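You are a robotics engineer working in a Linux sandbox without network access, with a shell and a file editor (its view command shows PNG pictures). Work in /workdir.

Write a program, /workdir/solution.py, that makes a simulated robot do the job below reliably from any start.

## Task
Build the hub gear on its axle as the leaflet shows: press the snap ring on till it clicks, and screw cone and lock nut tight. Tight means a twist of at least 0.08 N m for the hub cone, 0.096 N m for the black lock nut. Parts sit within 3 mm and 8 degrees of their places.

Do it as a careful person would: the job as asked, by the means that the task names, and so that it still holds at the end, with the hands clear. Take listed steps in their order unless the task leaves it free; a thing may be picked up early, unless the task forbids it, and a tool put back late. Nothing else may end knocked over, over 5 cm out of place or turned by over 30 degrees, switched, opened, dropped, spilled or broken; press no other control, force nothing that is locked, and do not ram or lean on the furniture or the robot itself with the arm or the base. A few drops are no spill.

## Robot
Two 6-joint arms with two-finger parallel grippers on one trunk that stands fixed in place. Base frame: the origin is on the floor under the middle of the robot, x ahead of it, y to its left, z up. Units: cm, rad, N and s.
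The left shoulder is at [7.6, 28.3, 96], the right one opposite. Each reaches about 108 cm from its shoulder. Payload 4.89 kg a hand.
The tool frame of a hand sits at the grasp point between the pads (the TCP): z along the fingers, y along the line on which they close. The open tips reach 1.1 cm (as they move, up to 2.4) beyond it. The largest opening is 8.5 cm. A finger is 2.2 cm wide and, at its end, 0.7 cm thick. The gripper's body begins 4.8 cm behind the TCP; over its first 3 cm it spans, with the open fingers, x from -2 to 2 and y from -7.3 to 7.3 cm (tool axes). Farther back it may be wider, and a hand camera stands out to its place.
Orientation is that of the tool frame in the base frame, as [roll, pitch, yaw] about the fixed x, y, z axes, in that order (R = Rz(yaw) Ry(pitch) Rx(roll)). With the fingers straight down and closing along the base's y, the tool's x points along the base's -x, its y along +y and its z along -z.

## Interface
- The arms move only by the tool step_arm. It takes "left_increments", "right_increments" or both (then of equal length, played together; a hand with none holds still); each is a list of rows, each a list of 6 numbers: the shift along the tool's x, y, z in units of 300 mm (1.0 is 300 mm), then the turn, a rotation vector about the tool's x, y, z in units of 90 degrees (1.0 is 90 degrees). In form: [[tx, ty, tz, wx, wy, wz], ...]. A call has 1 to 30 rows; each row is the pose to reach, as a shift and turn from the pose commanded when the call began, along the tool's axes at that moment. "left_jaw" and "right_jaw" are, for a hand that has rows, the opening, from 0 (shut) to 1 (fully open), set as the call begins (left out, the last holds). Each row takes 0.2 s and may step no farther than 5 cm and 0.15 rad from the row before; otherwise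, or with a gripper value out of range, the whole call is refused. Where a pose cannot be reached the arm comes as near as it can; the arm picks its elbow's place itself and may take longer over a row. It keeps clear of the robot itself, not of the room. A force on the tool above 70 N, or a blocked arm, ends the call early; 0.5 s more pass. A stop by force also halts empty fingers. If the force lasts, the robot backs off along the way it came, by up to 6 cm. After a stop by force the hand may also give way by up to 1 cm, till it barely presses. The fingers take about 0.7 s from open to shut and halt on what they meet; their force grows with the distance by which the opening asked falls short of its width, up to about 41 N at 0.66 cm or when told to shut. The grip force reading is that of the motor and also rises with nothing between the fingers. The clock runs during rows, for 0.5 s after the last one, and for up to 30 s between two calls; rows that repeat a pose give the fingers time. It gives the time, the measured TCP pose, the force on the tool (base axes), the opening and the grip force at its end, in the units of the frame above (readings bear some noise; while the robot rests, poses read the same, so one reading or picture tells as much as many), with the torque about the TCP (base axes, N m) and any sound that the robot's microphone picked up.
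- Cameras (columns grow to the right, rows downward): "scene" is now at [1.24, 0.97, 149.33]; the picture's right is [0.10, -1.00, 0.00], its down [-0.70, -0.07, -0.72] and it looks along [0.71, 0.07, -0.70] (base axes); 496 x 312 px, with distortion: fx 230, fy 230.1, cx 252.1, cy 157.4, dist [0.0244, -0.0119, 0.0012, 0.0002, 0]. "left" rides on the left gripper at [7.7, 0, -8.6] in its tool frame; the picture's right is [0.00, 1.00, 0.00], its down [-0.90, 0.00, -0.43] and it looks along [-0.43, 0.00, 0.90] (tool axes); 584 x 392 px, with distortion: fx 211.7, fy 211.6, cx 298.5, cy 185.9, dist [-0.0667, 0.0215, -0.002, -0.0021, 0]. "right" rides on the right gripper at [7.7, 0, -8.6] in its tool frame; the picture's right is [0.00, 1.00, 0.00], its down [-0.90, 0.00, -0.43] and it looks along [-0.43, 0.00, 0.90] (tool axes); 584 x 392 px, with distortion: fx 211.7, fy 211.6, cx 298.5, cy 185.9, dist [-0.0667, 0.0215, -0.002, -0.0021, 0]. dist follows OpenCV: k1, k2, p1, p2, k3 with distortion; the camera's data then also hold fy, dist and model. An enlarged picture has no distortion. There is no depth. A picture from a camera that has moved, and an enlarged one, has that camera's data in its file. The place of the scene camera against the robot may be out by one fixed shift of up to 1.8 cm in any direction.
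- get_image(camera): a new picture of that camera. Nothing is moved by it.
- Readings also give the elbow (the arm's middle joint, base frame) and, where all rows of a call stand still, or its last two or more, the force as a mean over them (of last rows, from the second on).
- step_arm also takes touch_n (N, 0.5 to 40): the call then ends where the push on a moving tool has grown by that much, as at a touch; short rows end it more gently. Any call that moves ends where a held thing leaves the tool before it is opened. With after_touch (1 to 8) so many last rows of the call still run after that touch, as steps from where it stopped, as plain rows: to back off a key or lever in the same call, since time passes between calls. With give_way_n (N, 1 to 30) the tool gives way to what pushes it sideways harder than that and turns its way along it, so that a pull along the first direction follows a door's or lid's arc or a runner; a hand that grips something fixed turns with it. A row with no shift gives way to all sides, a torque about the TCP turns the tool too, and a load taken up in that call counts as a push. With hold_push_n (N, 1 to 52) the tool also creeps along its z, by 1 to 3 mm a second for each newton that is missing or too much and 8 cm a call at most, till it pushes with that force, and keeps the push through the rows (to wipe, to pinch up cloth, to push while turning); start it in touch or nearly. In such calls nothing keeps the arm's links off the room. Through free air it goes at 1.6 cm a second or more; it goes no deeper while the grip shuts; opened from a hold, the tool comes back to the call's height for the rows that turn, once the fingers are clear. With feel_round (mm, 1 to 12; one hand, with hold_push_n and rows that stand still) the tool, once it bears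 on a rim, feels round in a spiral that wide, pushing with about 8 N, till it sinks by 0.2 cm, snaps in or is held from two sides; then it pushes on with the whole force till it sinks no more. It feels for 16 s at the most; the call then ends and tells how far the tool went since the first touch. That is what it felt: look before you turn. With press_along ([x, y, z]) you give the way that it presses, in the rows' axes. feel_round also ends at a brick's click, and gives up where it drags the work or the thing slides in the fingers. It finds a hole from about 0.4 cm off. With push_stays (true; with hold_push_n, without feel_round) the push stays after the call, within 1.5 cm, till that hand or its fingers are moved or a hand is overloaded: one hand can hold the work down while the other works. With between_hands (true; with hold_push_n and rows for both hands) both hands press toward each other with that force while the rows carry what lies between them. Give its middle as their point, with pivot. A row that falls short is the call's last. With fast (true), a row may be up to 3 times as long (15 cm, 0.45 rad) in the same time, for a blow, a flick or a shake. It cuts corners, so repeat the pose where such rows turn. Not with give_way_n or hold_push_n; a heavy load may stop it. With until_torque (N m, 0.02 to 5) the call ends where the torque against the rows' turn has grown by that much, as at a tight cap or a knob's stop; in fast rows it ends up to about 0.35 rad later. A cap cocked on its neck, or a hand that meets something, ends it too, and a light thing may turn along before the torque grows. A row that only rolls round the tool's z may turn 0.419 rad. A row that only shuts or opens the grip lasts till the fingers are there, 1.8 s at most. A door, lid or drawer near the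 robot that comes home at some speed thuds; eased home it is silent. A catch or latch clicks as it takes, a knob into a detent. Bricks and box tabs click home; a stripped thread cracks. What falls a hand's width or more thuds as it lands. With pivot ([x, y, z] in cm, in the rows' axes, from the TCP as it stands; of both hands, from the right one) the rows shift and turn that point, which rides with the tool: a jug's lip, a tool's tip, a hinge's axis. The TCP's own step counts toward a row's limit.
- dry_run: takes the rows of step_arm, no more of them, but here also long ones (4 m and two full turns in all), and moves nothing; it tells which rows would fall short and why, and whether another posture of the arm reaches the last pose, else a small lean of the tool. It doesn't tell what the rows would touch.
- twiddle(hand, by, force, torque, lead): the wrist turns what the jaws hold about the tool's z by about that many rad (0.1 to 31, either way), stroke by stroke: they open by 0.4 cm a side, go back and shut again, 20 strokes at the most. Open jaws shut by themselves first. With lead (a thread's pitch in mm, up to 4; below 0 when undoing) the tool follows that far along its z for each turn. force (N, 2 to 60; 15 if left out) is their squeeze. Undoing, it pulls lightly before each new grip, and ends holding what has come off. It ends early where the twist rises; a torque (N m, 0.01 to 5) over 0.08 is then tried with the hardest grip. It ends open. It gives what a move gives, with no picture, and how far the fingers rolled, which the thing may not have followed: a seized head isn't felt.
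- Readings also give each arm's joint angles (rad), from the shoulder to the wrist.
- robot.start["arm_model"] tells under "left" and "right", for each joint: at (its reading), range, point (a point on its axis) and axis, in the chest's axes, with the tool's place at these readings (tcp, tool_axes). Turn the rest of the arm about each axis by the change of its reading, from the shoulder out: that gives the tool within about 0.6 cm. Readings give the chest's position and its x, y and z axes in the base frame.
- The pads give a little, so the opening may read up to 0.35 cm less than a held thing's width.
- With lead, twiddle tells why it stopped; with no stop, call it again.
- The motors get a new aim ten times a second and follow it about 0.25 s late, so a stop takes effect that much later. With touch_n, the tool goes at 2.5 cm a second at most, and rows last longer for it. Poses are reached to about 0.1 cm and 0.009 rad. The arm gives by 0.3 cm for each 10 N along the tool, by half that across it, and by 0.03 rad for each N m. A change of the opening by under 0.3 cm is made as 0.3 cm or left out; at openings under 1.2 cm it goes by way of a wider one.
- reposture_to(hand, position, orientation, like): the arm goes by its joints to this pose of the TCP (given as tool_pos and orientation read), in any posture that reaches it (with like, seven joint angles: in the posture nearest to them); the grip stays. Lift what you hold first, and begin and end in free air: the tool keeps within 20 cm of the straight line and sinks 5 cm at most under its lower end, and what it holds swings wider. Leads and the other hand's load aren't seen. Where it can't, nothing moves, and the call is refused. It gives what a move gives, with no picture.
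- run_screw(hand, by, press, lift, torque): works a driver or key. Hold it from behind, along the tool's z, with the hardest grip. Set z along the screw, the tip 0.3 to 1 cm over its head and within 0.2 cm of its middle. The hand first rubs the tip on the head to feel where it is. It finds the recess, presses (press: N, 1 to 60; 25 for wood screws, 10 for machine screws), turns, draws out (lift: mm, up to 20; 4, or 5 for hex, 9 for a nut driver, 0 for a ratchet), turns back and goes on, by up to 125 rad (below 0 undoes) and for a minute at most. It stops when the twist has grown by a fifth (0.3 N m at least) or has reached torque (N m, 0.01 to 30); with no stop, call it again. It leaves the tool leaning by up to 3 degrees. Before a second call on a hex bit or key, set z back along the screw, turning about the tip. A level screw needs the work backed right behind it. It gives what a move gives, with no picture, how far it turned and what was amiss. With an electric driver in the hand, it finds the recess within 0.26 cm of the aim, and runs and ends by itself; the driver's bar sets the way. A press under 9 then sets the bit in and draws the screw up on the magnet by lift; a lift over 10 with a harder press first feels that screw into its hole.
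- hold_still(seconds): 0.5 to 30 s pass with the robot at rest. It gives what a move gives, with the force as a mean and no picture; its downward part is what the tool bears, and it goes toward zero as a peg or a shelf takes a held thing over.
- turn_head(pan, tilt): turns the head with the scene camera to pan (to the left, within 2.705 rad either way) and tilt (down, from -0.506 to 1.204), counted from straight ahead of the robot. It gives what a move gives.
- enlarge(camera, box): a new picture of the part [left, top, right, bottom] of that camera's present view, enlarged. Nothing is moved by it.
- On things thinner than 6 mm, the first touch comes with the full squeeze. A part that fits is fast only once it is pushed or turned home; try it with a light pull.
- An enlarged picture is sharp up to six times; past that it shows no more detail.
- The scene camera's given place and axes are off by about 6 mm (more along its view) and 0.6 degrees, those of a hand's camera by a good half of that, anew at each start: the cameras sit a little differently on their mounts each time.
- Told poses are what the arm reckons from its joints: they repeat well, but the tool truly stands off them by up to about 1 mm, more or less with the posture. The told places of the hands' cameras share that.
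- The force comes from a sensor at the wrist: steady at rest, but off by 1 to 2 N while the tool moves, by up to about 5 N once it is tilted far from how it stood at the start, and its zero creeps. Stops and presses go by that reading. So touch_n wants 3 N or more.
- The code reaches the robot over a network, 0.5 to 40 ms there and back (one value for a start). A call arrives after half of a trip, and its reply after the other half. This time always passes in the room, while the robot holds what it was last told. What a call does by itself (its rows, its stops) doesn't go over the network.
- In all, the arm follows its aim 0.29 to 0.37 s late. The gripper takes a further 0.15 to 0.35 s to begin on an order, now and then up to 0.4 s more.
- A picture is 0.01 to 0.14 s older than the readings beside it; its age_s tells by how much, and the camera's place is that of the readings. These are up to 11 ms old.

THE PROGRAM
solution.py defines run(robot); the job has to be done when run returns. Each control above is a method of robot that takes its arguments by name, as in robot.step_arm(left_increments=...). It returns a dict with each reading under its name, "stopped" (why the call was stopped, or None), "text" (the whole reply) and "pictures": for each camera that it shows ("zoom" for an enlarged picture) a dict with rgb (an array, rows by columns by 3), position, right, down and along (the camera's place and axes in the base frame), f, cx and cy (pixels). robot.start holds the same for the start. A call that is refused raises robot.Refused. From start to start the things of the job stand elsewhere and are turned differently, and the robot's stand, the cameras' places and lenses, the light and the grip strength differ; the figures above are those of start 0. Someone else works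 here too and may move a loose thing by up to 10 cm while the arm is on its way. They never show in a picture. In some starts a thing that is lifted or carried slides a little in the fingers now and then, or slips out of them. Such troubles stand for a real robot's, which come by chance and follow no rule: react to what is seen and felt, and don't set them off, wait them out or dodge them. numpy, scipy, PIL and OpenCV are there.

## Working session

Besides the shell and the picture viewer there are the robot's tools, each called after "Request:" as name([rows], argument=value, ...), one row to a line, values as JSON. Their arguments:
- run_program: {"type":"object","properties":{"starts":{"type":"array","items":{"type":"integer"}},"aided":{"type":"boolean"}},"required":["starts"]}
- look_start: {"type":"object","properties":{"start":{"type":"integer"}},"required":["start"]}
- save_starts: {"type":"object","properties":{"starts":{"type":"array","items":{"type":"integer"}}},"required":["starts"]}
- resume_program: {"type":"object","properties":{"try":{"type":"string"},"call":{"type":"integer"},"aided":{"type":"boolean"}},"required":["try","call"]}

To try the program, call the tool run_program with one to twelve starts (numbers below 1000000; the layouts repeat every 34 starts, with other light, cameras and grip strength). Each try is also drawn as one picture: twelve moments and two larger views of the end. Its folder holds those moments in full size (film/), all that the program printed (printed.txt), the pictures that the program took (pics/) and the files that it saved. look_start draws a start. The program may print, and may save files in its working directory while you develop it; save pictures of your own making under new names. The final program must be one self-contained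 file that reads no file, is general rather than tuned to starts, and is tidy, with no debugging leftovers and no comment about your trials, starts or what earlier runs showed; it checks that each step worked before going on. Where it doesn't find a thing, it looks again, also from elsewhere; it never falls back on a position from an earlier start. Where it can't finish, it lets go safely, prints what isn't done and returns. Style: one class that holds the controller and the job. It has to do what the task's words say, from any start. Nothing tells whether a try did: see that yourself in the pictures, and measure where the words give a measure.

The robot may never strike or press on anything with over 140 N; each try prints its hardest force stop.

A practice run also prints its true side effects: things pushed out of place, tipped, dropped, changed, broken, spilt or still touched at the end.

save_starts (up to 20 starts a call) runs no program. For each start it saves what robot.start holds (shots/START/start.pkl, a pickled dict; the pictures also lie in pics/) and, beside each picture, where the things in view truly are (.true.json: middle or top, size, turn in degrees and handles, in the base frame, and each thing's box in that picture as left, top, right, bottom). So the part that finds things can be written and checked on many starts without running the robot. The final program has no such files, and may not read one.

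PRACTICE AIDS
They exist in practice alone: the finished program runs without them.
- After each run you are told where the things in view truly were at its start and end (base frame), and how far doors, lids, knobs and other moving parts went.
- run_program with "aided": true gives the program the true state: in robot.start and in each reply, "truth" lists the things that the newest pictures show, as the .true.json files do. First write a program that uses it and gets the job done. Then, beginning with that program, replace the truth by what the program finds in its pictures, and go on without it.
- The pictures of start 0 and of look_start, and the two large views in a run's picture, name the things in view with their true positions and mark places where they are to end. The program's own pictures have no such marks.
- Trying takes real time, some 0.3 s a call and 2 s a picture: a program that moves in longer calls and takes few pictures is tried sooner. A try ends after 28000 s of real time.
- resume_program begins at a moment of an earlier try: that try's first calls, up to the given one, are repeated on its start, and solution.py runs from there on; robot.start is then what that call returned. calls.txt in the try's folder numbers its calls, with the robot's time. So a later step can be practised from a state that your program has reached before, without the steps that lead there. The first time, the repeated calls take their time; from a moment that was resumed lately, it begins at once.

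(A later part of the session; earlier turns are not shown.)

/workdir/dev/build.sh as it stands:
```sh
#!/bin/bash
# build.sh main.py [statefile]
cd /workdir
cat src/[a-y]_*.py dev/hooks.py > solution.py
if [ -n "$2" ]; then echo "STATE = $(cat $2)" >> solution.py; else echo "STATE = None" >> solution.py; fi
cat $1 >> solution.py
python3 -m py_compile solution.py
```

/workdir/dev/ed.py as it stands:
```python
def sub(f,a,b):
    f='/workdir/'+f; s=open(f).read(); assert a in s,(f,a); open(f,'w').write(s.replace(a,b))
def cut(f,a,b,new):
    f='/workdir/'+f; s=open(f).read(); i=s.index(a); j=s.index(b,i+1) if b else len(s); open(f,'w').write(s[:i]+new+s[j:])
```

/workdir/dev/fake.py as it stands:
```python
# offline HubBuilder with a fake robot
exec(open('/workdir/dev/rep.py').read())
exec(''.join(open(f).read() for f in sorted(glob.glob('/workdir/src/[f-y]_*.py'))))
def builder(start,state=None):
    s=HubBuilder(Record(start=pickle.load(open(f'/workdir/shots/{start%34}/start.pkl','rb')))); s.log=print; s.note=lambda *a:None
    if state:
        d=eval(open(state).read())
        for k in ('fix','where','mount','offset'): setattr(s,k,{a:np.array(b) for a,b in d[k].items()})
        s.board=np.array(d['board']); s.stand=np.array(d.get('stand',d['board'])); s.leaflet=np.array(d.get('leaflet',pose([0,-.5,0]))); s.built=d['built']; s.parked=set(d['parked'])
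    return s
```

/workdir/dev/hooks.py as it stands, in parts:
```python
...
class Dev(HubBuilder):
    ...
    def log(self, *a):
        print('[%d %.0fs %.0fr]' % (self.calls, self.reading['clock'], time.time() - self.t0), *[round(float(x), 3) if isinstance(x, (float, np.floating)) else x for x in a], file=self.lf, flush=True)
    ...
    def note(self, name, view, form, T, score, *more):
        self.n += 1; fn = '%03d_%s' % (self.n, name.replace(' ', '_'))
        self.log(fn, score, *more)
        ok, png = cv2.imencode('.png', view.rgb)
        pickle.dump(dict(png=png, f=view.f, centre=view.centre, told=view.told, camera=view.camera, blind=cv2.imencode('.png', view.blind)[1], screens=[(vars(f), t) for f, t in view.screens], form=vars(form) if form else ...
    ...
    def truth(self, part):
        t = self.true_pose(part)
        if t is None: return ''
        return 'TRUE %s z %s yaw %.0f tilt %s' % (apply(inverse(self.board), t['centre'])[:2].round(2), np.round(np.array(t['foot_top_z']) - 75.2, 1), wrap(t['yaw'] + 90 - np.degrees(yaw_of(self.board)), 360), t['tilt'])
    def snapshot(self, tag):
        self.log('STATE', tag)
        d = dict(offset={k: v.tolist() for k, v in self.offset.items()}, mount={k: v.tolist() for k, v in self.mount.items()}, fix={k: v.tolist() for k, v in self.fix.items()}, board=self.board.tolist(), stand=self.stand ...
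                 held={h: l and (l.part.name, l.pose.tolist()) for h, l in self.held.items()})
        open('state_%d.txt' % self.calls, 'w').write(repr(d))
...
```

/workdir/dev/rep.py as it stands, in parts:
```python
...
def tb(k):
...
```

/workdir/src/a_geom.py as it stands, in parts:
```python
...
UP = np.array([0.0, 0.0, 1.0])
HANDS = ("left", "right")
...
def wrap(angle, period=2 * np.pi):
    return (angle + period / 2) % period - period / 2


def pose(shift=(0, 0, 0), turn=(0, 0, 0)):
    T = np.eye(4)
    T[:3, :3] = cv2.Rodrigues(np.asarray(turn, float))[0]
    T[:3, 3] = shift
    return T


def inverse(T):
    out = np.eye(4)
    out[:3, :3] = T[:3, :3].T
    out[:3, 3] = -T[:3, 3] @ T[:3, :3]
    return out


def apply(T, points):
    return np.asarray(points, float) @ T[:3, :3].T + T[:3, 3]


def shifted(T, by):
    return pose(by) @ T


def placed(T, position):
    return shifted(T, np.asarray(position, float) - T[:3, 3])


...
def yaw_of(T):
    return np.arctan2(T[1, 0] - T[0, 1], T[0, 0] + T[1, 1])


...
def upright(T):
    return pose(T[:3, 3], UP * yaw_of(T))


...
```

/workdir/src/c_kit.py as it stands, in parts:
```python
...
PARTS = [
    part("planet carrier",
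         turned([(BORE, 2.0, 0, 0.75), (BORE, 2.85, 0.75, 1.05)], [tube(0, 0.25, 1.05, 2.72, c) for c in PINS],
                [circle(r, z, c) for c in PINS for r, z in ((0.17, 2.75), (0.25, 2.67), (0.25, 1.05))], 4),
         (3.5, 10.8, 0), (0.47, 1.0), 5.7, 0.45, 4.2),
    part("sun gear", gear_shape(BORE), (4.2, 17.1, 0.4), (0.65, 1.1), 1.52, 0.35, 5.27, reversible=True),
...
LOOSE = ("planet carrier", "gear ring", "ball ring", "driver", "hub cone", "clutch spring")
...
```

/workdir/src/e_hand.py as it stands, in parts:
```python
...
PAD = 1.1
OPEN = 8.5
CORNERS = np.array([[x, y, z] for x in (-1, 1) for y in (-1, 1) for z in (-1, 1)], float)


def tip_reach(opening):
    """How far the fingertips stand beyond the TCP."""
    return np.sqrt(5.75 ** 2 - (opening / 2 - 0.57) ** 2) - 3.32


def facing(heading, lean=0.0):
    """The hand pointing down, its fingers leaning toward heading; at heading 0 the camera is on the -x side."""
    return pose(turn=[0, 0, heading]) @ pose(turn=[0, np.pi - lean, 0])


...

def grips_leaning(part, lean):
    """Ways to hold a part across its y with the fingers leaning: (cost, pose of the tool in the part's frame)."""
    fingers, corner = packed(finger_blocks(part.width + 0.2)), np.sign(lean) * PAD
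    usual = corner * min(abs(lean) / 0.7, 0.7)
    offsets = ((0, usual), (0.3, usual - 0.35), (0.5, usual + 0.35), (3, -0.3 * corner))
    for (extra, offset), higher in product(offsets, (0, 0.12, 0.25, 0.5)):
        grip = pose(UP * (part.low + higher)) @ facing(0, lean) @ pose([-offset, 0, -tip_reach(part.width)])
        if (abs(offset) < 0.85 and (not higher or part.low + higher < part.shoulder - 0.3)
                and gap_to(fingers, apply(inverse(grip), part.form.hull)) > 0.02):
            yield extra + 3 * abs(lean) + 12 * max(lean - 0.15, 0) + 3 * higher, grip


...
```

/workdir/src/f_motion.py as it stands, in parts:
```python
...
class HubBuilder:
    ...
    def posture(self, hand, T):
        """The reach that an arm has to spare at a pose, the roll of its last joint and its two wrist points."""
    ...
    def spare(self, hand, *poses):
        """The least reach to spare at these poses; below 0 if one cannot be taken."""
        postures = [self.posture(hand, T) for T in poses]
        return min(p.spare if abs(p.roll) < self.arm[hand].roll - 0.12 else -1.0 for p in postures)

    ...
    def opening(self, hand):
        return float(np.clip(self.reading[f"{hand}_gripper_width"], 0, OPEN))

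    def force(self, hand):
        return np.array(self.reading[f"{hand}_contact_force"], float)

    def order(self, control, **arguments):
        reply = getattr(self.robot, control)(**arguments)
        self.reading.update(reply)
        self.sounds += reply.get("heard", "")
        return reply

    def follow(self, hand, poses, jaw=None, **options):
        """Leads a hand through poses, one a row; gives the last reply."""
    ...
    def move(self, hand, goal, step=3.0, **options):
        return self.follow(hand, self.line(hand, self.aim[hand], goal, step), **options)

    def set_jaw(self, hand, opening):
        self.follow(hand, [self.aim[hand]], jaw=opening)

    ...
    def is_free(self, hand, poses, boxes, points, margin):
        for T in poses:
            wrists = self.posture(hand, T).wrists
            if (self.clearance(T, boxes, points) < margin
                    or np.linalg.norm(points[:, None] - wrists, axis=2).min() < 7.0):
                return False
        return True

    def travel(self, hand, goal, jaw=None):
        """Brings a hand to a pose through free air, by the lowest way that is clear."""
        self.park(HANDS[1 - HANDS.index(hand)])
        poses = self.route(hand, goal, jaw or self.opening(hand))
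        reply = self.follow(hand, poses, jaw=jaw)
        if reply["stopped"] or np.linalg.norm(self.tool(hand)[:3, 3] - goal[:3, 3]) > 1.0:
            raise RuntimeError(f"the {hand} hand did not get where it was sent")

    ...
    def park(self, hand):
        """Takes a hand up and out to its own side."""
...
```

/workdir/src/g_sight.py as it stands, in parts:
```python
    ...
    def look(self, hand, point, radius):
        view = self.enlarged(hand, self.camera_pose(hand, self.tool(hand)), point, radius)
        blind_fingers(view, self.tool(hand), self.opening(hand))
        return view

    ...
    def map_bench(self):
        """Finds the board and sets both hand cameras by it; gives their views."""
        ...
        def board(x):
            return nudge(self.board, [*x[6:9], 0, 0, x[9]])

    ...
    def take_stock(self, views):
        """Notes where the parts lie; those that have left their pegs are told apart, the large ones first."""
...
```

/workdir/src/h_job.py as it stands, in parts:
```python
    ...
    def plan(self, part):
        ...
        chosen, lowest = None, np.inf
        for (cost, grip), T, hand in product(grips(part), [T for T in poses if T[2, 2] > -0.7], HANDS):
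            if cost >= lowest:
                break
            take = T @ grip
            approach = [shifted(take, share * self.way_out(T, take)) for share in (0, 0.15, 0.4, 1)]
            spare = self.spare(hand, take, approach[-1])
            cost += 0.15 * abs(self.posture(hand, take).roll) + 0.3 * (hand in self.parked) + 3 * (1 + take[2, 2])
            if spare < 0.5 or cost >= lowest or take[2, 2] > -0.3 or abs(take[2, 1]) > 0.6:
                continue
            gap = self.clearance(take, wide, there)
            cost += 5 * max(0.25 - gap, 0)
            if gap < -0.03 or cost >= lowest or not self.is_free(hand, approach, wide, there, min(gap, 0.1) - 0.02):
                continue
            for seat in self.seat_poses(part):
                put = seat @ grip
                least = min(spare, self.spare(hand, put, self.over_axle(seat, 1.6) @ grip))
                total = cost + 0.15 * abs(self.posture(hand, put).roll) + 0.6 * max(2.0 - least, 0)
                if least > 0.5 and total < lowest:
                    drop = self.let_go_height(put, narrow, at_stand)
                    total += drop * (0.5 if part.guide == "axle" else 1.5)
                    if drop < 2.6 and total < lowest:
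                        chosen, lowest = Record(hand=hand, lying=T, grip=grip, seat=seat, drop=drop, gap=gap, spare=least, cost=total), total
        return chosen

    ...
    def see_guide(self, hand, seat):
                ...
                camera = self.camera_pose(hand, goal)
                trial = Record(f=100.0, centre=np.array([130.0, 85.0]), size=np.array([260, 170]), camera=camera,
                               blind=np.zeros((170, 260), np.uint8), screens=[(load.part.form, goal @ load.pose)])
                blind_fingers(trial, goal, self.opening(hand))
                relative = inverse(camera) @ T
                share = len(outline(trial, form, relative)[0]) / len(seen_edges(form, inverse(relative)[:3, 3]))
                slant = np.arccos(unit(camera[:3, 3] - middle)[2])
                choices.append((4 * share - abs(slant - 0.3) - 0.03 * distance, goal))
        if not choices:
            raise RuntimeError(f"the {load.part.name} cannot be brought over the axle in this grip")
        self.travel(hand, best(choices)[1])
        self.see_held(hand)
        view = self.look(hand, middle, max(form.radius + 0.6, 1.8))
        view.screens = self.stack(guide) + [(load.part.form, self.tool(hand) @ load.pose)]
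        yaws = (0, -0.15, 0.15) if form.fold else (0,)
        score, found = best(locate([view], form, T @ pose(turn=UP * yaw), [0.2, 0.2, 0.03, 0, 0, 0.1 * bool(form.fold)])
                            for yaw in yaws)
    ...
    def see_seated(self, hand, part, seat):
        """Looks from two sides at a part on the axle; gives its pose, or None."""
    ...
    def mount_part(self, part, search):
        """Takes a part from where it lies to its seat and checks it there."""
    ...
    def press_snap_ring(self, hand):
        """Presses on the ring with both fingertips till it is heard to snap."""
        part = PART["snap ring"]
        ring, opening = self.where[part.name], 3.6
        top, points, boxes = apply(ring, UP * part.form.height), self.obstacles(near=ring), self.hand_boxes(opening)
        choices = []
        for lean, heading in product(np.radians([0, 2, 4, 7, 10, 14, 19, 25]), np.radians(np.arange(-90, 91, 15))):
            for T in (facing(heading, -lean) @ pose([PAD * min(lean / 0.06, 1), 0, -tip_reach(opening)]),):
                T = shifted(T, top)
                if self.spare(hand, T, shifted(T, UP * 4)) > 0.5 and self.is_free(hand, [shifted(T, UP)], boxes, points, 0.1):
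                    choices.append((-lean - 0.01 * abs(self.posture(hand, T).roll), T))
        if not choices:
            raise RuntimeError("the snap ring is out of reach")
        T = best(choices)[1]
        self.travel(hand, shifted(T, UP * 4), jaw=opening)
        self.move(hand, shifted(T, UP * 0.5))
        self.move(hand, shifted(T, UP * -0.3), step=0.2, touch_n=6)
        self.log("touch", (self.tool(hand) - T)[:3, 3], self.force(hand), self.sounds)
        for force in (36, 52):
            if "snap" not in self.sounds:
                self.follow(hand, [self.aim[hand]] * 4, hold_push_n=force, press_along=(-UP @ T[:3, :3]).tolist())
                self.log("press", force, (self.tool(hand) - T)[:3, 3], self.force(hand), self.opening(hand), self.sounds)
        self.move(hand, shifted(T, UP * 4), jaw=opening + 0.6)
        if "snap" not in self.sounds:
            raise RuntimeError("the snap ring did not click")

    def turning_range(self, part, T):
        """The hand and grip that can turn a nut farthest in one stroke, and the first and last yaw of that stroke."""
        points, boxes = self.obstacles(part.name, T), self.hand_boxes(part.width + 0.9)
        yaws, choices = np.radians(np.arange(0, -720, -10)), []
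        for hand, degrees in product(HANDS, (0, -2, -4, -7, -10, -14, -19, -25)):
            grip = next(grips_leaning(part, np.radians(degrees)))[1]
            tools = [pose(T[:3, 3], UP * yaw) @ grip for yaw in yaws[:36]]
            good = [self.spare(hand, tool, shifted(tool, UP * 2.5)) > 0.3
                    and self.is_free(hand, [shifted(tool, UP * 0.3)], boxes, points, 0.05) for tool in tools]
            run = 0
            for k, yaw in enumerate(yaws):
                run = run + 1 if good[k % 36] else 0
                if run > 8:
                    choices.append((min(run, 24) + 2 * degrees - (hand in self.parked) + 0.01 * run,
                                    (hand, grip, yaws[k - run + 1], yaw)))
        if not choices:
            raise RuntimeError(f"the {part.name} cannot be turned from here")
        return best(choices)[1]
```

```bash
cd /workdir
cat > dev/t.py <<'EOF'
exec(open('/workdir/dev/ed.py').read())
f='src/h_job.py'
sub(f,'if spare < 0.5 or cost','if spare < 0.25 or cost')
sub(f,'0.6 * max(2.0 - least, 0)','0.6 * max(1.2 - least, 0)')
sub(f,'if least > 0.5 and','if least > 0.25 and')
cut(f,'        for lean, heading in product(np.radians([0, 2, 4','        if not choices:','''        for lean, heading in product(SMALL_LEANS, np.radians(np.arange(-90, 91, 15))):
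            T = pose(top) @ facing(heading, lean) @ pose([-PAD * min(lean / 0.06, 1), 0, -tip_reach(opening)])
            if self.spare(hand, T, shifted(T, UP * 4)) > 0.2 and self.is_free(hand, [shifted(T, UP)], boxes, points, 0.1):
                choices.append((-lean - 0.01 * abs(self.posture(hand, T).roll), T))
''')
sub(f,'for hand, degrees in product(HANDS, (0, -2, -4, -7, -10, -14, -19, -25)):','for hand, lean in product(HANDS, SMALL_LEANS):')
sub(f,'grips_leaning(part, np.radians(degrees))','grips_leaning(part, lean)')
sub(f,'+ 2 * degrees -','- 120 * lean -')
sub(f,'self.spare(hand, tool, shifted(tool, UP * 2.5)) > 0.3','self.spare(hand, tool) > 0.25')
sub('src/e_hand.py','OPEN = 8.5\n','OPEN = 8.5\nSMALL_LEANS = np.radians([0, 2, 4, 7, 10, 14, 19, 25])\n')
EOF
python3 dev/t.py; cat > dev/t.py <<'EOF'
exec(open('/workdir/dev/fake.py').read())
T=facing(0,.2); print(T, apply(T,[[PAD,0,2.4],[-PAD,0,2.4]]))
for k in range(20):
    s=builder(k); B=tb(k); print(k,B[:2,3],np.degrees(yaw_of(B)).round(),[round(s.spare(h,placed(facing(0),B[:3,3]+UP*14.2)),1) for h in HANDS], s.reading['left_tool_pos'])
EOF
python3 dev/t.py
```

```text
[[-0.98   0.     0.199  0.   ]
 [ 0.     1.     0.     0.   ]
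 [-0.199  0.    -0.98   0.   ]
 [ 0.     0.     0.     1.   ]] [[-0.601  0.    -2.571]
 [ 1.555  0.    -2.134]]
0 [85.763  2.297] 0.0 [np.float64(1.7), np.float64(-0.5)] [61.38, 35.03, 107.63]
1 [84.044 -6.48 ] -10.0 [np.float64(-1.1), np.float64(4.9)] [64.39, 16.47, 100.32]
2 [82.792 10.443] 9.0 [np.float64(7.6), np.float64(-2.2)] [63.32, 37.16, 109.1]
3 [86.768  9.199] 5.0 [np.float64(3.5), np.float64(-4.8)] [58.69, 31.12, 106.53]
4 [74.343 22.299] 11.0 [np.float64(19.3), np.float64(-3.0)] [55.15, 42.92, 105.46]
5 [80.    17.759] 6.0 [np.float64(12.7), np.float64(-4.3)] [64.75, 44.66, 110.14]
6 [90.604 16.111] 5.0 [np.float64(2.3), np.float64(-11.8)] [70.15, 37.63, 104.54]
7 [ 84.426 -21.213] -13.0 [np.float64(-9.9), np.float64(9.5)] [54.23, 14.21, 102.13]
8 [ 82.793 -16.192] -8.0 [np.float64(-5.5), np.float64(9.6)] [59.18, 9.8, 100.44]
9 [88.787 12.512] 3.0 [np.float64(2.9), np.float64(-8.2)] [61.32, 43.6, 107.32]
10 [85.222  9.68 ] 5.0 [np.float64(5.1), np.float64(-3.8)] [56.34, 30.3, 103.8]
11 [76.636 -7.386] -5.0 [np.float64(4.5), np.float64(11.9)] [53.1, 18.1, 103.21]
12 [ 75.095 -13.689] -13.0 [np.float64(2.0), np.float64(15.9)] [62.51, 19.16, 104.99]
13 [81.989 17.842] 6.0 [np.float64(10.9), np.float64(-5.9)] [56.35, 42.58, 101.25]
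14 [92.723 13.399] 6.0 [np.float64(-0.6), np.float64(-12.0)] [55.9, 34.08, 104.69]
15 [80.712  7.254] -1.0 [np.float64(8.3), np.float64(1.3)] [56.18, 33.65, 110.61]
16 [78.484 14.612] 10.0 [np.float64(13.1), np.float64(-1.2)] [61.84, 48.13, 107.84]
17 [81.474  2.484] 4.0 [np.float64(5.5), np.float64(3.1)] [63.06, 27.16, 99.87]
18 [77.723 -1.429] -6.0 [np.float64(6.8), np.float64(8.3)] [53.11, 26.53, 100.55]
19 [78.19   9.481] 5.0 [np.float64(11.5), np.float64(2.1)] [54.83, 29.95, 106.94]
```

```bash
cd /workdir; cat > dev/exp7.py <<'EOF'

IDS = {61.38: 0, 64.39: 1, 63.32: 2, 58.69: 3, 55.15: 4, 64.75: 5, 70.15: 6, 54.23: 7, 59.18: 8, 61.32: 9, 56.34: 10, 53.1: 11, 62.51: 12, 56.35: 13, 55.9: 14, 56.18: 15, 61.84: 16, 63.06: 17, 53.11: 18, 54.83: 19}
def run(robot):
    s = Dev(robot); k = IDS[min(IDS, key=lambda x: abs(x - robot.start['left_tool_pos'][0]))]
    try:
        views = s.map_bench()
        for v in views: s.note('tile', v, None, None, 0)
        s.take_stock(views); s.snapshot('stock')
        for p in PARTS[-3:]:
            h = s.mount_part(p, p.name in LOOSE); s.built.append(p.name); s.snapshot(p.name)
            if not p.flats: continue
            T = upright(s.where[p.name]); h, grip, first, last = s.turning_range(p, T)
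            def st(): return 'z %.3f yaw %.3f' % (((s.tool(h) @ inverse(grip))[2, 3] - s.board[2, 3]), yaw_of(s.tool(h) @ inverse(grip))), s.force(h), s.reading[h + '_wrist_torque'], s.opening(h), s.reading[h + '_grip_force'], s.truth(p)
            def tool(yaw, z): return pose([*T[:2, 3], z], UP * yaw) @ grip
            z, now, mode, done = T[2, 3], yaw_of(T), k % 3, False
            for stroke in range(6):
                yaw = first - (first - now) % (np.pi / 3)
                if mode == 0: yaw -= 2 * np.pi / 3
                if stroke: s.move(h, tool(yaw, z + .25))
                else: s.travel(h, tool(yaw, z + 3), jaw=2.6)
                s.move(h, tool(yaw, z), step=.6, touch_n=6); s.set_jaw(h, 0); s.log('gripped', mode, *st())
                if mode == 0:
                    for _ in range(5):
                        r = s.order('twiddle', hand=h, by=6.28, lead=1.5, torque=.13); s.aim[h] = s.tool(h); s.log('twiddled', *st())
                        v = s.look(h, T[:3, 3] + UP, 2); s.note('tw', v, p.form, T, 0)
                        if r['stopped']: break
                    s.set_jaw(h, 0); s.log('gripped', *st()); yaw = yaw_of(s.tool(h) @ inverse(grip)); z = (s.tool(h) @ inverse(grip))[2, 3]; done = True
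                step = .14 if mode == 1 else .04
                while yaw - .85 > last and not done:
                    yaws = yaw - np.arange(1, int(.85 / step) + 1) * step
                    r = s.follow(h, [tool(a, z) for a in yaws], hold_push_n=4, until_torque=.05); done = bool(r['stopped'])
                    z = (s.tool(h) @ inverse(grip))[2, 3]; yaw += wrap(yaw_of(s.tool(h) @ inverse(grip)) - yaw); s.log('turned', *st())
                if done: break
                s.set_jaw(h, 2.6); now = yaw
                v = s.look(h, T[:3, 3] + UP, 2); s.note('stroke', v, p.form, tool(yaw, z) @ inverse(grip), 0)
            limit = 1.2 if p.name == 'lock nut' or k % 2 else .13
            for _ in range(30):
                if abs(s.reading[h + '_wrist_torque'][2]) > limit or 'crack' in s.sounds: break
                yaw -= .03; s.follow(h, [tool(yaw, z)] * 2); s.log('step', *st())
            s.sounds = ''
            s.set_jaw(h, 2.6); s.log('open', *st()); s.move(h, tool(yaw, z + 4))
            s.where[p.name] = tool(yaw, z) @ inverse(grip); s.see_seated(h, p, s.where[p.name])
        s.park(h)
    except Exception:
        s.log(traceback.format_exc())
EOF
dev/build.sh dev/exp7.py
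```

```text
(no output)
```

Request:
run_program(starts=[5,10,12,13,14,15,16,17,18,19], aided=true)

```text
start 5: the program ran to its end; ended at 368 s after 176 calls; force stops 0; side effects: none; picture: runs/015_start5/film.png
truly, at the start (base frame, cm): planet carrier middle [82.3, 28.9, 76.6], turned -84.0 degrees; sun gear middle [82.3, 35.2, 76.1], turned -84.0 degrees; planet gear middle [69.0, 24.7, 76.1], turned -84.0 degrees; planet gear middle [68.4, 29.7, 76.1], turned -84.0 degrees; planet gear middle [67.9, 34.7, 76.1], turned -84.0 degrees; planet gear middle [67.4, 39.6, 76.1], turned -84.0 degrees; carrier plate middle [75.1, 27.4, 76.4], turned -84.0 degrees; gear ring middle [87.1, 44.8, 75.8], turned -68.0 degrees; clutch middle [74.9, 34.7, 76.2], turned -84.0 degrees; clutch spring middle [76.1, 46.8, 75.9], turned 111.0 degrees; spring collar middle [69.5, 45.2, 76.2], turned -84.0 degrees; ball ring middle [66.7, 18.0, 75.9], turned 24.0 degrees; ball cage middle [85.5, -1.0, 76.3], turned -84.0 degrees; driver middle [86.1, -9.3, 76.3], turned -84.0 degrees; hub sprocket middle [74.3, 5.5, 76.1], turned -84.0 degrees; lock washer middle [71.1, -6.2, 76.2], turned -84.0 degrees
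truly, at the end (base frame, cm): planet carrier middle [82.3, 28.9, 76.6], turned -84.0 degrees; sun gear middle [82.4, 35.2, 76.1], turned -84.0 degrees; planet gear middle [69.0, 24.7, 76.1], turned -84.0 degrees; planet gear middle [68.5, 29.7, 76.1], turned -84.0 degrees; planet gear middle [67.9, 34.7, 76.1], turned -84.0 degrees; planet gear middle [67.4, 39.6, 76.1], turned -84.0 degrees; carrier plate middle [75.1, 27.4, 76.4], turned -84.0 degrees; gear ring middle [87.2, 44.8, 75.8], turned -68.0 degrees; clutch middle [75.0, 34.7, 76.2], turned -84.0 degrees; clutch spring middle [76.1, 46.8, 75.9], turned 111.0 degrees; spring collar middle [69.5, 45.2, 76.2], turned -84.0 degrees; ball ring middle [66.7, 18.0, 75.9], turned 24.0 degrees; ball cage middle [85.5, -1.0, 76.3], turned -84.0 degrees; driver middle [86.1, -9.3, 76.3], turned -84.0 degrees; hub sprocket middle [74.3, 5.5, 76.1], turned -84.0 degrees; lock washer middle [80.0, 17.8, 87.1], turned -62.0 degrees

start 10: the program ran to its end; ended at 631 s after 315 calls; force stops 0; side effects: none; picture: runs/015_start10/film.png
truly, at the start (base frame, cm): planet carrier middle [87.8, 20.7, 76.6], turned -85.0 degrees; sun gear middle [87.9, 27.1, 76.1], turned -85.0 degrees; planet gear middle [74.3, 16.9, 76.1], turned -85.0 degrees; planet gear middle [73.9, 21.8, 76.1], turned -85.0 degrees; planet gear middle [73.5, 26.8, 76.1], turned -85.0 degrees; planet gear middle [73.0, 31.8, 76.1], turned -85.0 degrees; carrier plate middle [80.5, 19.4, 76.4], turned -85.0 degrees; gear ring middle [92.5, 37.5, 75.8], turned -157.0 degrees; clutch middle [80.5, 26.7, 76.2], turned -85.0 degrees; clutch spring middle [72.2, 41.4, 74.7], turned 103.0 degrees; spring collar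 middle [75.3, 37.3, 76.2], turned -85.0 degrees; ball ring middle [99.6, -19.5, 74.7], turned -165.0 degrees; ball cage middle [90.4, -9.1, 76.3], turned -85.0 degrees; driver middle [90.8, -17.5, 76.3], turned -85.0 degrees; hub sprocket middle [79.2, -2.5, 76.1], turned -85.0 degrees; lock washer middle [75.8, -14.1, 76.2], turned -85.0 degrees
truly, at the end (base frame, cm): planet carrier middle [87.8, 20.7, 76.6], turned -85.0 degrees; sun gear middle [87.9, 27.1, 76.1], turned -85.0 degrees; planet gear middle [74.4, 16.9, 76.1], turned -85.0 degrees; planet gear middle [73.9, 21.8, 76.1], turned -85.0 degrees; planet gear middle [73.5, 26.8, 76.1], turned -85.0 degrees; planet gear middle [73.1, 31.8, 76.1], turned -85.0 degrees; carrier plate middle [80.6, 19.4, 76.4], turned -85.0 degrees; gear ring middle [92.6, 37.5, 75.8], turned -157.0 degrees; clutch middle [80.5, 26.7, 76.2], turned -85.0 degrees; clutch spring middle [72.2, 41.4, 74.7], turned 103.0 degrees; spring collar middle [75.3, 37.3, 76.2], turned -85.0 degrees; ball ring middle [99.6, -19.5, 74.7], turned -165.0 degrees; ball cage middle [90.4, -9.1, 76.3], turned -85.0 degrees; driver middle [90.8, -17.5, 76.3], turned -85.0 degrees; hub sprocket middle [79.3, -2.5, 76.1], turned -85.0 degrees; lock washer middle [85.2, 9.7, 86.8], turned -63.0 degrees

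start 12: the program ran to its end; ended at 464 s after 196 calls; force stops 0; side effects: hg cone is still touched; picture: runs/015_start12/film.png
truly, at the start (base frame, cm): planet carrier middle [81.0, -4.0, 76.6], turned -103.0 degrees; sun gear middle [83.1, 2.0, 76.1], turned -103.0 degrees; planet gear middle [67.0, -3.4, 76.1], turned -103.0 degrees; planet gear middle [68.1, 1.4, 76.1], turned -103.0 degrees; planet gear middle [69.3, 6.3, 76.1], turned -103.0 degrees; planet gear middle [70.4, 11.2, 76.1], turned -103.0 degrees; carrier plate middle [73.7, -3.0, 76.4], turned -103.0 degrees; gear ring middle [93.2, 12.6, 75.1], turned -74.0 degrees; clutch middle [75.9, 4.0, 76.2], turned -103.0 degrees; clutch spring middle [73.0, 20.1, 74.7], turned -144.0 degrees; spring collar middle [74.3, 15.7, 76.2], turned -103.0 degrees; ball ring middle [75.8, -24.5, 75.9], turned -103.0 degrees; ball cage middle [74.1, -33.2, 76.3], turned -103.0 degrees; driver middle [76.5, -45.4, 75.9], turned -97.0 degrees; hub sprocket middle [65.6, -23.4, 76.1], turned -103.0 degrees; lock washer middle [58.7, -33.3, 76.2], turned -103.0 degrees
truly, at the end (base frame, cm): planet carrier middle [81.0, -4.0, 76.6], turned -103.0 degrees; sun gear middle [83.1, 2.0, 76.1], turned -103.0 degrees; planet gear middle [67.0, -3.4, 76.1], turned -103.0 degrees; planet gear middle [68.2, 1.4, 76.1], turned -103.0 degrees; planet gear middle [69.3, 6.3, 76.1], turned -103.0 degrees; planet gear middle [70.4, 11.2, 76.1], turned -103.0 degrees; carrier plate middle [73.7, -3.0, 76.4], turned -103.0 degrees; gear ring middle [93.2, 12.6, 75.1], turned -74.0 degrees; clutch middle [76.0, 4.0, 76.2], turned -103.0 degrees; clutch spring middle [73.0, 20.1, 74.7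], turned -144.0 degrees; spring collar middle [74.3, 15.7, 76.2], turned -103.0 degrees; ball ring middle [75.8, -24.5, 75.9], turned -103.0 degrees; ball cage middle [74.1, -33.2, 76.3], turned -103.0 degrees; driver middle [76.5, -45.4, 75.9], turned -96.0 degrees; hub sprocket middle [65.6, -23.3, 76.1], turned -103.0 degrees; lock washer middle [58.7, -33.3, 76.2], turned -103.0 degrees

start 13: the program ran to its end; ended at 648 s after 335 calls; force stops 0; side effects: none; picture: runs/015_start13/film.png
truly, at the start (base frame, cm): planet carrier middle [72.1, 16.0, 76.6], turned 72.0 degrees; sun gear middle [84.4, 35.3, 76.1], turned -84.0 degrees; planet gear middle [71.0, 24.8, 76.1], turned -84.0 degrees; planet gear middle [70.5, 29.8, 76.1], turned -84.0 degrees; planet gear middle [69.9, 34.8, 76.1], turned -84.0 degrees; planet gear middle [69.4, 39.7, 76.1], turned -84.0 degrees; carrier plate middle [77.1, 27.5, 76.4], turned -84.0 degrees; gear ring middle [89.5, 48.7, 75.1], turned -126.0 degrees; clutch middle [77.0, 34.8, 76.2], turned -84.0 degrees; clutch spring middle [73.0, 32.6, 75.9], turned -82.0 degrees; spring collar middle [71.6, 45.3, 76.2], turned -84.0 degrees; ball ring middle [86.2, 7.8, 75.9], turned -84.0 degrees; ball cage middle [87.4, -0.9, 76.3], turned -84.0 degrees; driver middle [85.0, -11.1, 76.3], turned 84.0 degrees; hub sprocket middle [76.2, 5.6, 76.1], turned -84.0 degrees; lock washer middle [73.0, -6.1, 76.2], turned -84.0 degrees
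truly, at the end (base frame, cm): planet carrier middle [72.1, 16.0, 76.6], turned 72.0 degrees; sun gear middle [84.4, 35.2, 76.1], turned -84.0 degrees; planet gear middle [71.0, 24.8, 76.1], turned -84.0 degrees; planet gear middle [70.5, 29.8, 76.1], turned -84.0 degrees; planet gear middle [69.9, 34.7, 76.1], turned -84.0 degrees; planet gear middle [69.4, 39.7, 76.1], turned -84.0 degrees; carrier plate middle [77.1, 27.4, 76.4], turned -84.0 degrees; gear ring middle [89.5, 48.7, 75.1], turned -126.0 degrees; clutch middle [77.0, 34.8, 76.2], turned -84.0 degrees; clutch spring middle [73.0, 32.5, 75.9], turned -82.0 degrees; spring collar middle [71.6, 45.3, 76.2], turned -84.0 degrees; ball ring middle [86.2, 7.8, 75.9], turned -84.0 degrees; ball cage middle [87.4, -1.0, 76.3], turned -84.0 degrees; driver middle [85.0, -11.2, 76.3], turned 83.0 degrees; hub sprocket middle [76.2, 5.5, 76.1], turned -84.0 degrees; lock washer middle [81.9, 17.8, 86.8], turned -81.0 degrees

start 14: the program ran to its end; ended at 332 s after 166 calls; force stops 0; side effects: none; picture: runs/015_start14/film.png
truly, at the start (base frame, cm): planet carrier middle [95.1, 24.5, 76.6], turned -84.0 degrees; sun gear middle [95.2, 30.8, 76.1], turned -84.0 degrees; planet gear middle [81.7, 20.5, 76.1], turned -84.0 degrees; planet gear middle [81.2, 25.4, 76.1], turned -84.0 degrees; planet gear middle [80.7, 30.4, 76.1], turned -84.0 degrees; planet gear middle [80.3, 35.4, 76.1], turned -84.0 degrees; carrier plate middle [87.9, 23.1, 76.4], turned -84.0 degrees; gear ring middle [100.3, 45.3, 75.1], turned 171.0 degrees; clutch middle [87.8, 30.4, 76.2], turned -84.0 degrees; clutch spring middle [78.6, 24.0, 75.9], turned 101.0 degrees; spring collar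 middle [82.4, 40.9, 76.2], turned -84.0 degrees; ball ring middle [81.0, 12.1, 75.9], turned 166.0 degrees; ball cage middle [98.1, -5.4, 76.3], turned -84.0 degrees; driver middle [106.5, -14.5, 75.2], turned 35.0 degrees; hub sprocket middle [86.9, 1.2, 76.1], turned -84.0 degrees; lock washer middle [83.6, -10.5, 76.2], turned -84.0 degrees
truly, at the end (base frame, cm): planet carrier middle [95.1, 24.5, 76.6], turned -84.0 degrees; sun gear middle [95.2, 30.8, 76.1], turned -84.0 degrees; planet gear middle [81.7, 20.5, 76.1], turned -84.0 degrees; planet gear middle [81.2, 25.4, 76.1], turned -84.0 degrees; planet gear middle [80.7, 30.4, 76.1], turned -84.0 degrees; planet gear middle [80.2, 35.4, 76.1], turned -84.0 degrees; carrier plate middle [87.9, 23.1, 76.4], turned -84.0 degrees; gear ring middle [100.3, 45.3, 75.1], turned 171.0 degrees; clutch middle [87.8, 30.4, 76.2], turned -84.0 degrees; clutch spring middle [78.6, 24.0, 75.9], turned 101.0 degrees; spring collar middle [82.4, 40.9, 76.2], turned -84.0 degrees; ball ring middle [80.9, 12.1, 75.9], turned 166.0 degrees; driver middle [106.5, -14.5, 75.2], turned 35.0 degrees; hub sprocket middle [86.9, 1.2, 76.1], turned -84.0 degrees; lock washer middle [92.6, 13.5, 87.2], turned -62.0 degrees; snap ring middle [89.6, -7.9, 76.2], turned -84.0 degrees

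start 15: the program ran to its end; ended at 662 s after 247 calls; force stops 0; side effects: none; picture: runs/015_start15/film.png
truly, at the start (base frame, cm): planet carrier middle [84.4, 18.0, 76.6], turned -91.0 degrees; sun gear middle [85.2, 24.3, 76.1], turned -91.0 degrees; planet gear middle [70.7, 15.6, 76.1], turned -91.0 degrees; planet gear middle [70.8, 20.6, 76.1], turned -91.0 degrees; planet gear middle [70.9, 25.6, 76.1], turned -91.0 degrees; planet gear middle [71.0, 30.6, 76.1], turned -91.0 degrees; carrier plate middle [77.1, 17.4, 76.4], turned -91.0 degrees; gear ring middle [84.0, 33.3, 76.3], turned -91.0 degrees; clutch middle [77.8, 24.7, 76.2], turned -91.0 degrees; clutch spring middle [90.1, 31.1, 74.7], turned -167.0 degrees; spring collar middle [73.8, 35.8, 76.2], turned -91.0 degrees; ball ring middle [69.5, 5.2, 75.9], turned -75.0 degrees; ball cage middle [83.8, -12.0, 76.3], turned -91.0 degrees; driver middle [88.7, -20.5, 76.0], turned -109.0 degrees; hub sprocket middle [73.5, -4.2, 76.1], turned -91.0 degrees; lock washer middle [68.8, -15.4, 76.2], turned -91.0 degrees
truly, at the end (base frame, cm): planet carrier middle [84.4, 18.0, 76.6], turned -91.0 degrees; sun gear middle [85.2, 24.3, 76.1], turned -91.0 degrees; planet gear middle [70.7, 15.6, 76.1], turned -91.0 degrees; planet gear middle [70.8, 20.6, 76.1], turned -91.0 degrees; planet gear middle [70.9, 25.6, 76.1], turned -91.0 degrees; planet gear middle [71.0, 30.6, 76.1], turned -91.0 degrees; carrier plate middle [77.1, 17.5, 76.4], turned -91.0 degrees; gear ring middle [84.0, 33.3, 76.3], turned -91.0 degrees; clutch middle [77.8, 24.7, 76.2], turned -91.0 degrees; clutch spring middle [90.1, 31.1, 74.7], turned -167.0 degrees; ball ring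 middle [69.6, 5.2, 75.9], turned -75.0 degrees; ball cage middle [83.8, -12.0, 76.3], turned -91.0 degrees; driver middle [88.9, -20.5, 75.9], turned -109.0 degrees; hub sprocket middle [73.5, -4.2, 76.1], turned -91.0 degrees; lock washer middle [80.7, 7.3, 86.7], turned -69.0 degrees; snap ring middle [75.1, -13.5, 76.2], turned -91.0 degrees

start 16: the program ran to its end; ended at 661 s after 339 calls; force stops 0; side effects: hg lock is still touched; picture: runs/015_start16/film.png
truly, at the start (base frame, cm): planet carrier middle [68.7, 14.8, 76.6], turned -24.0 degrees; sun gear middle [79.7, 32.2, 76.1], turned -80.0 degrees; planet gear middle [67.0, 20.9, 76.1], turned -80.0 degrees; planet gear middle [66.2, 25.8, 76.1], turned -80.0 degrees; planet gear middle [65.3, 30.7, 76.1], turned -80.0 degrees; planet gear middle [64.5, 35.6, 76.1], turned -80.0 degrees; carrier plate middle [73.0, 23.9, 76.4], turned -80.0 degrees; gear ring middle [79.9, 26.1, 76.3], turned -178.0 degrees; clutch middle [72.4, 31.2, 76.2], turned -80.0 degrees; clutch spring middle [62.3, 22.4, 74.7], turned -75.0 degrees; spring collar middle [66.2, 41.3, 76.2], turned -80.0 degrees; ball ring middle [83.4, 4.9, 75.9], turned -80.0 degrees; ball cage middle [85.2, -3.7, 76.3], turned -80.0 degrees; driver middle [86.3, -12.0, 76.3], turned -80.0 degrees; hub sprocket middle [73.5, 2.0, 76.1], turned -80.0 degrees; lock washer middle [71.1, -9.9, 76.2], turned -80.0 degrees
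truly, at the end (base frame, cm): planet carrier middle [68.7, 14.8, 76.6], turned -24.0 degrees; sun gear middle [79.7, 32.2, 76.1], turned -80.0 degrees; planet gear middle [67.1, 20.9, 76.1], turned -80.0 degrees; planet gear middle [66.2, 25.8, 76.1], turned -80.0 degrees; planet gear middle [65.4, 30.8, 76.1], turned -80.0 degrees; planet gear middle [64.5, 35.7, 76.1], turned -80.0 degrees; carrier plate middle [73.0, 24.0, 76.4], turned -80.0 degrees; gear ring middle [80.0, 26.2, 76.3], turned -178.0 degrees; clutch middle [72.4, 31.3, 76.2], turned -80.0 degrees; clutch spring middle [62.3, 22.4, 74.7], turned -75.0 degrees; spring collar middle [66.3, 41.4, 76.2], turned -80.0 degrees; ball ring middle [83.4, 5.0, 75.9], turned -80.0 degrees; ball cage middle [85.2, -3.7, 76.3], turned -80.0 degrees; driver middle [86.3, -12.0, 76.3], turned -80.0 degrees; hub sprocket middle [73.6, 2.0, 76.1], turned -80.0 degrees; lock washer middle [78.1, 14.7, 86.8], turned -77.0 degrees

start 17: the program ran to its end; ended at 701 s after 297 calls; force stops 0; side effects: none; picture: runs/015_start17/film.png
truly, at the start (base frame, cm): planet carrier middle [78.0, 28.9, 76.7], turned -129.0 degrees; sun gear middle [84.6, 19.8, 76.1], turned -86.0 degrees; planet gear middle [70.8, 9.9, 76.1], turned -86.0 degrees; planet gear middle [70.5, 14.9, 76.1], turned -86.0 degrees; planet gear middle [70.2, 19.9, 76.1], turned -86.0 degrees; planet gear middle [69.8, 24.9, 76.1], turned -86.0 degrees; carrier plate middle [77.0, 12.3, 76.4], turned -86.0 degrees; gear ring middle [88.1, 30.3, 76.1], turned -155.0 degrees; clutch middle [77.2, 19.7, 76.2], turned -86.0 degrees; clutch spring middle [68.1, 29.4, 75.9], turned 156.0 degrees; spring collar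 middle [72.2, 30.4, 76.2], turned -86.0 degrees; ball ring middle [95.2, -24.9, 74.7], turned -155.0 degrees; ball cage middle [86.1, -16.5, 76.3], turned -86.0 degrees; driver middle [82.1, -27.0, 76.3], turned 78.0 degrees; hub sprocket middle [75.2, -9.5, 76.1], turned -86.0 degrees; lock washer middle [71.5, -21.1, 76.2], turned -86.0 degrees
truly, at the end (base frame, cm): planet carrier middle [77.9, 28.9, 76.7], turned -129.0 degrees; sun gear middle [84.5, 19.8, 76.1], turned -86.0 degrees; planet gear middle [70.7, 10.0, 76.1], turned -86.0 degrees; planet gear middle [70.4, 14.9, 76.1], turned -86.0 degrees; planet gear middle [70.1, 19.9, 76.1], turned -86.0 degrees; planet gear middle [69.8, 24.9, 76.1], turned -86.0 degrees; carrier plate middle [77.0, 12.3, 76.4], turned -86.0 degrees; gear ring middle [88.2, 30.4, 76.1], turned -155.0 degrees; clutch middle [77.1, 19.7, 76.2], turned -86.0 degrees; clutch spring middle [68.0, 29.4, 75.9], turned 156.0 degrees; spring collar middle [72.2, 30.4, 76.2], turned -86.0 degrees; ball ring middle [95.2, -24.9, 74.7], turned -155.0 degrees; ball cage middle [86.1, -16.4, 76.3], turned -86.0 degrees; driver middle [82.0, -27.0, 76.3], turned 78.0 degrees; hub sprocket middle [75.1, -9.5, 76.1], turned -86.0 degrees; lock washer middle [81.4, 2.5, 86.8], turned -64.0 degrees

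start 18: the program ran to its end; ended at 311 s after 165 calls; force stops 0; side effects: none; picture: runs/015_start18/film.png
truly, at the start (base frame, cm): planet carrier middle [64.3, 0.0, 76.6], turned -89.0 degrees; sun gear middle [83.6, 15.2, 76.1], turned -96.0 degrees; planet gear middle [68.3, 7.6, 76.1], turned -96.0 degrees; planet gear middle [68.8, 12.6, 76.1], turned -96.0 degrees; planet gear middle [69.3, 17.6, 76.1], turned -96.0 degrees; planet gear middle [69.8, 22.6, 76.1], turned -96.0 degrees; carrier plate middle [74.9, 9.0, 76.4], turned -96.0 degrees; gear ring middle [83.1, 24.3, 76.3], turned -96.0 degrees; clutch middle [76.2, 16.2, 76.2], turned -96.0 degrees; clutch spring middle [91.9, 25.2, 74.7], turned 171.0 degrees; spring collar middle [73.0, 27.6, 76.2], turned -96.0 degrees; ball ring middle [79.8, -12.1, 75.9], turned -96.0 degrees; ball cage middle [79.3, -20.9, 76.3], turned -96.0 degrees; driver middle [82.4, -30.1, 76.3], turned -16.0 degrees; hub sprocket middle [69.6, -12.3, 76.1], turned -96.0 degrees; lock washer middle [64.1, -23.1, 76.2], turned -96.0 degrees
truly, at the end (base frame, cm): planet carrier middle [64.3, 0.0, 76.6], turned -89.0 degrees; sun gear middle [83.6, 15.2, 76.1], turned -96.0 degrees; planet gear middle [68.3, 7.6, 76.1], turned -96.0 degrees; planet gear middle [68.8, 12.6, 76.1], turned -96.0 degrees; planet gear middle [69.3, 17.6, 76.1], turned -96.0 degrees; planet gear middle [69.8, 22.6, 76.1], turned -96.0 degrees; carrier plate middle [74.9, 9.0, 76.4], turned -96.0 degrees; gear ring middle [83.1, 24.3, 76.3], turned -96.0 degrees; clutch middle [76.2, 16.2, 76.2], turned -96.0 degrees; clutch spring middle [91.9, 25.2, 74.7], turned 171.0 degrees; spring collar middle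 [73.0, 27.6, 76.2], turned -96.0 degrees; ball ring middle [79.8, -12.1, 75.9], turned -96.0 degrees; ball cage middle [79.3, -20.9, 76.3], turned -96.0 degrees; driver middle [82.4, -30.1, 76.3], turned -16.0 degrees; hub sprocket middle [69.6, -12.3, 76.1], turned -96.0 degrees; lock washer middle [64.1, -23.1, 76.2], turned -96.0 degrees

start 19: the program ran to its end; ended at 216 s after 128 calls; force stops 0; side effects: hg cone is still touched; picture: runs/015_start19/film.png
truly, at the start (base frame, cm): planet carrier middle [87.6, 39.4, 75.4], turned 136.0 degrees; sun gear middle [81.0, 26.9, 76.1], turned -85.0 degrees; planet gear middle [67.3, 16.7, 76.1], turned -85.0 degrees; planet gear middle [66.9, 21.7, 76.1], turned -85.0 degrees; planet gear middle [66.5, 26.7, 76.1], turned -85.0 degrees; planet gear middle [66.1, 31.7, 76.1], turned -85.0 degrees; carrier plate middle [73.6, 19.2, 76.4], turned -85.0 degrees; gear ring middle [78.9, 35.7, 76.3], turned -85.0 degrees; clutch middle [73.6, 26.6, 76.2], turned -85.0 degrees; clutch spring middle [67.5, 9.2, 75.9], turned -173.0 degrees; spring collar middle [68.4, 37.2, 76.2], turned -85.0 degrees; ball ring middle [82.2, -0.6, 75.9], turned -85.0 degrees; ball cage middle [83.2, -9.4, 76.3], turned -85.0 degrees; driver middle [90.9, -16.2, 75.2], turned 146.0 degrees; hub sprocket middle [72.1, -2.6, 76.1], turned -85.0 degrees; lock washer middle [68.6, -14.3, 76.2], turned -85.0 degrees
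truly, at the end (base frame, cm): planet carrier middle [87.6, 39.4, 75.4], turned 136.0 degrees; sun gear middle [81.0, 26.9, 76.1], turned -85.0 degrees; planet gear middle [67.3, 16.7, 76.1], turned -85.0 degrees; planet gear middle [66.9, 21.7, 76.1], turned -85.0 degrees; planet gear middle [66.5, 26.7, 76.1], turned -85.0 degrees; planet gear middle [66.1, 31.7, 76.1], turned -85.0 degrees; carrier plate middle [73.6, 19.2, 76.4], turned -85.0 degrees; gear ring middle [78.9, 35.7, 76.3], turned -85.0 degrees; clutch middle [73.6, 26.6, 76.2], turned -85.0 degrees; clutch spring middle [67.5, 9.2, 75.9], turned -173.0 degrees; spring collar middle [68.4, 37.2, 76.2], turned -85.0 degrees; ball ring middle [82.2, -0.6, 75.9], turned -85.0 degrees; ball cage middle [83.2, -9.4, 76.3], turned -85.0 degrees; driver middle [90.9, -16.2, 75.2], turned 146.0 degrees; hub sprocket middle [72.1, -2.6, 76.1], turned -85.0 degrees; lock washer middle [68.6, -14.3, 76.2], turned -85.0 degrees
```

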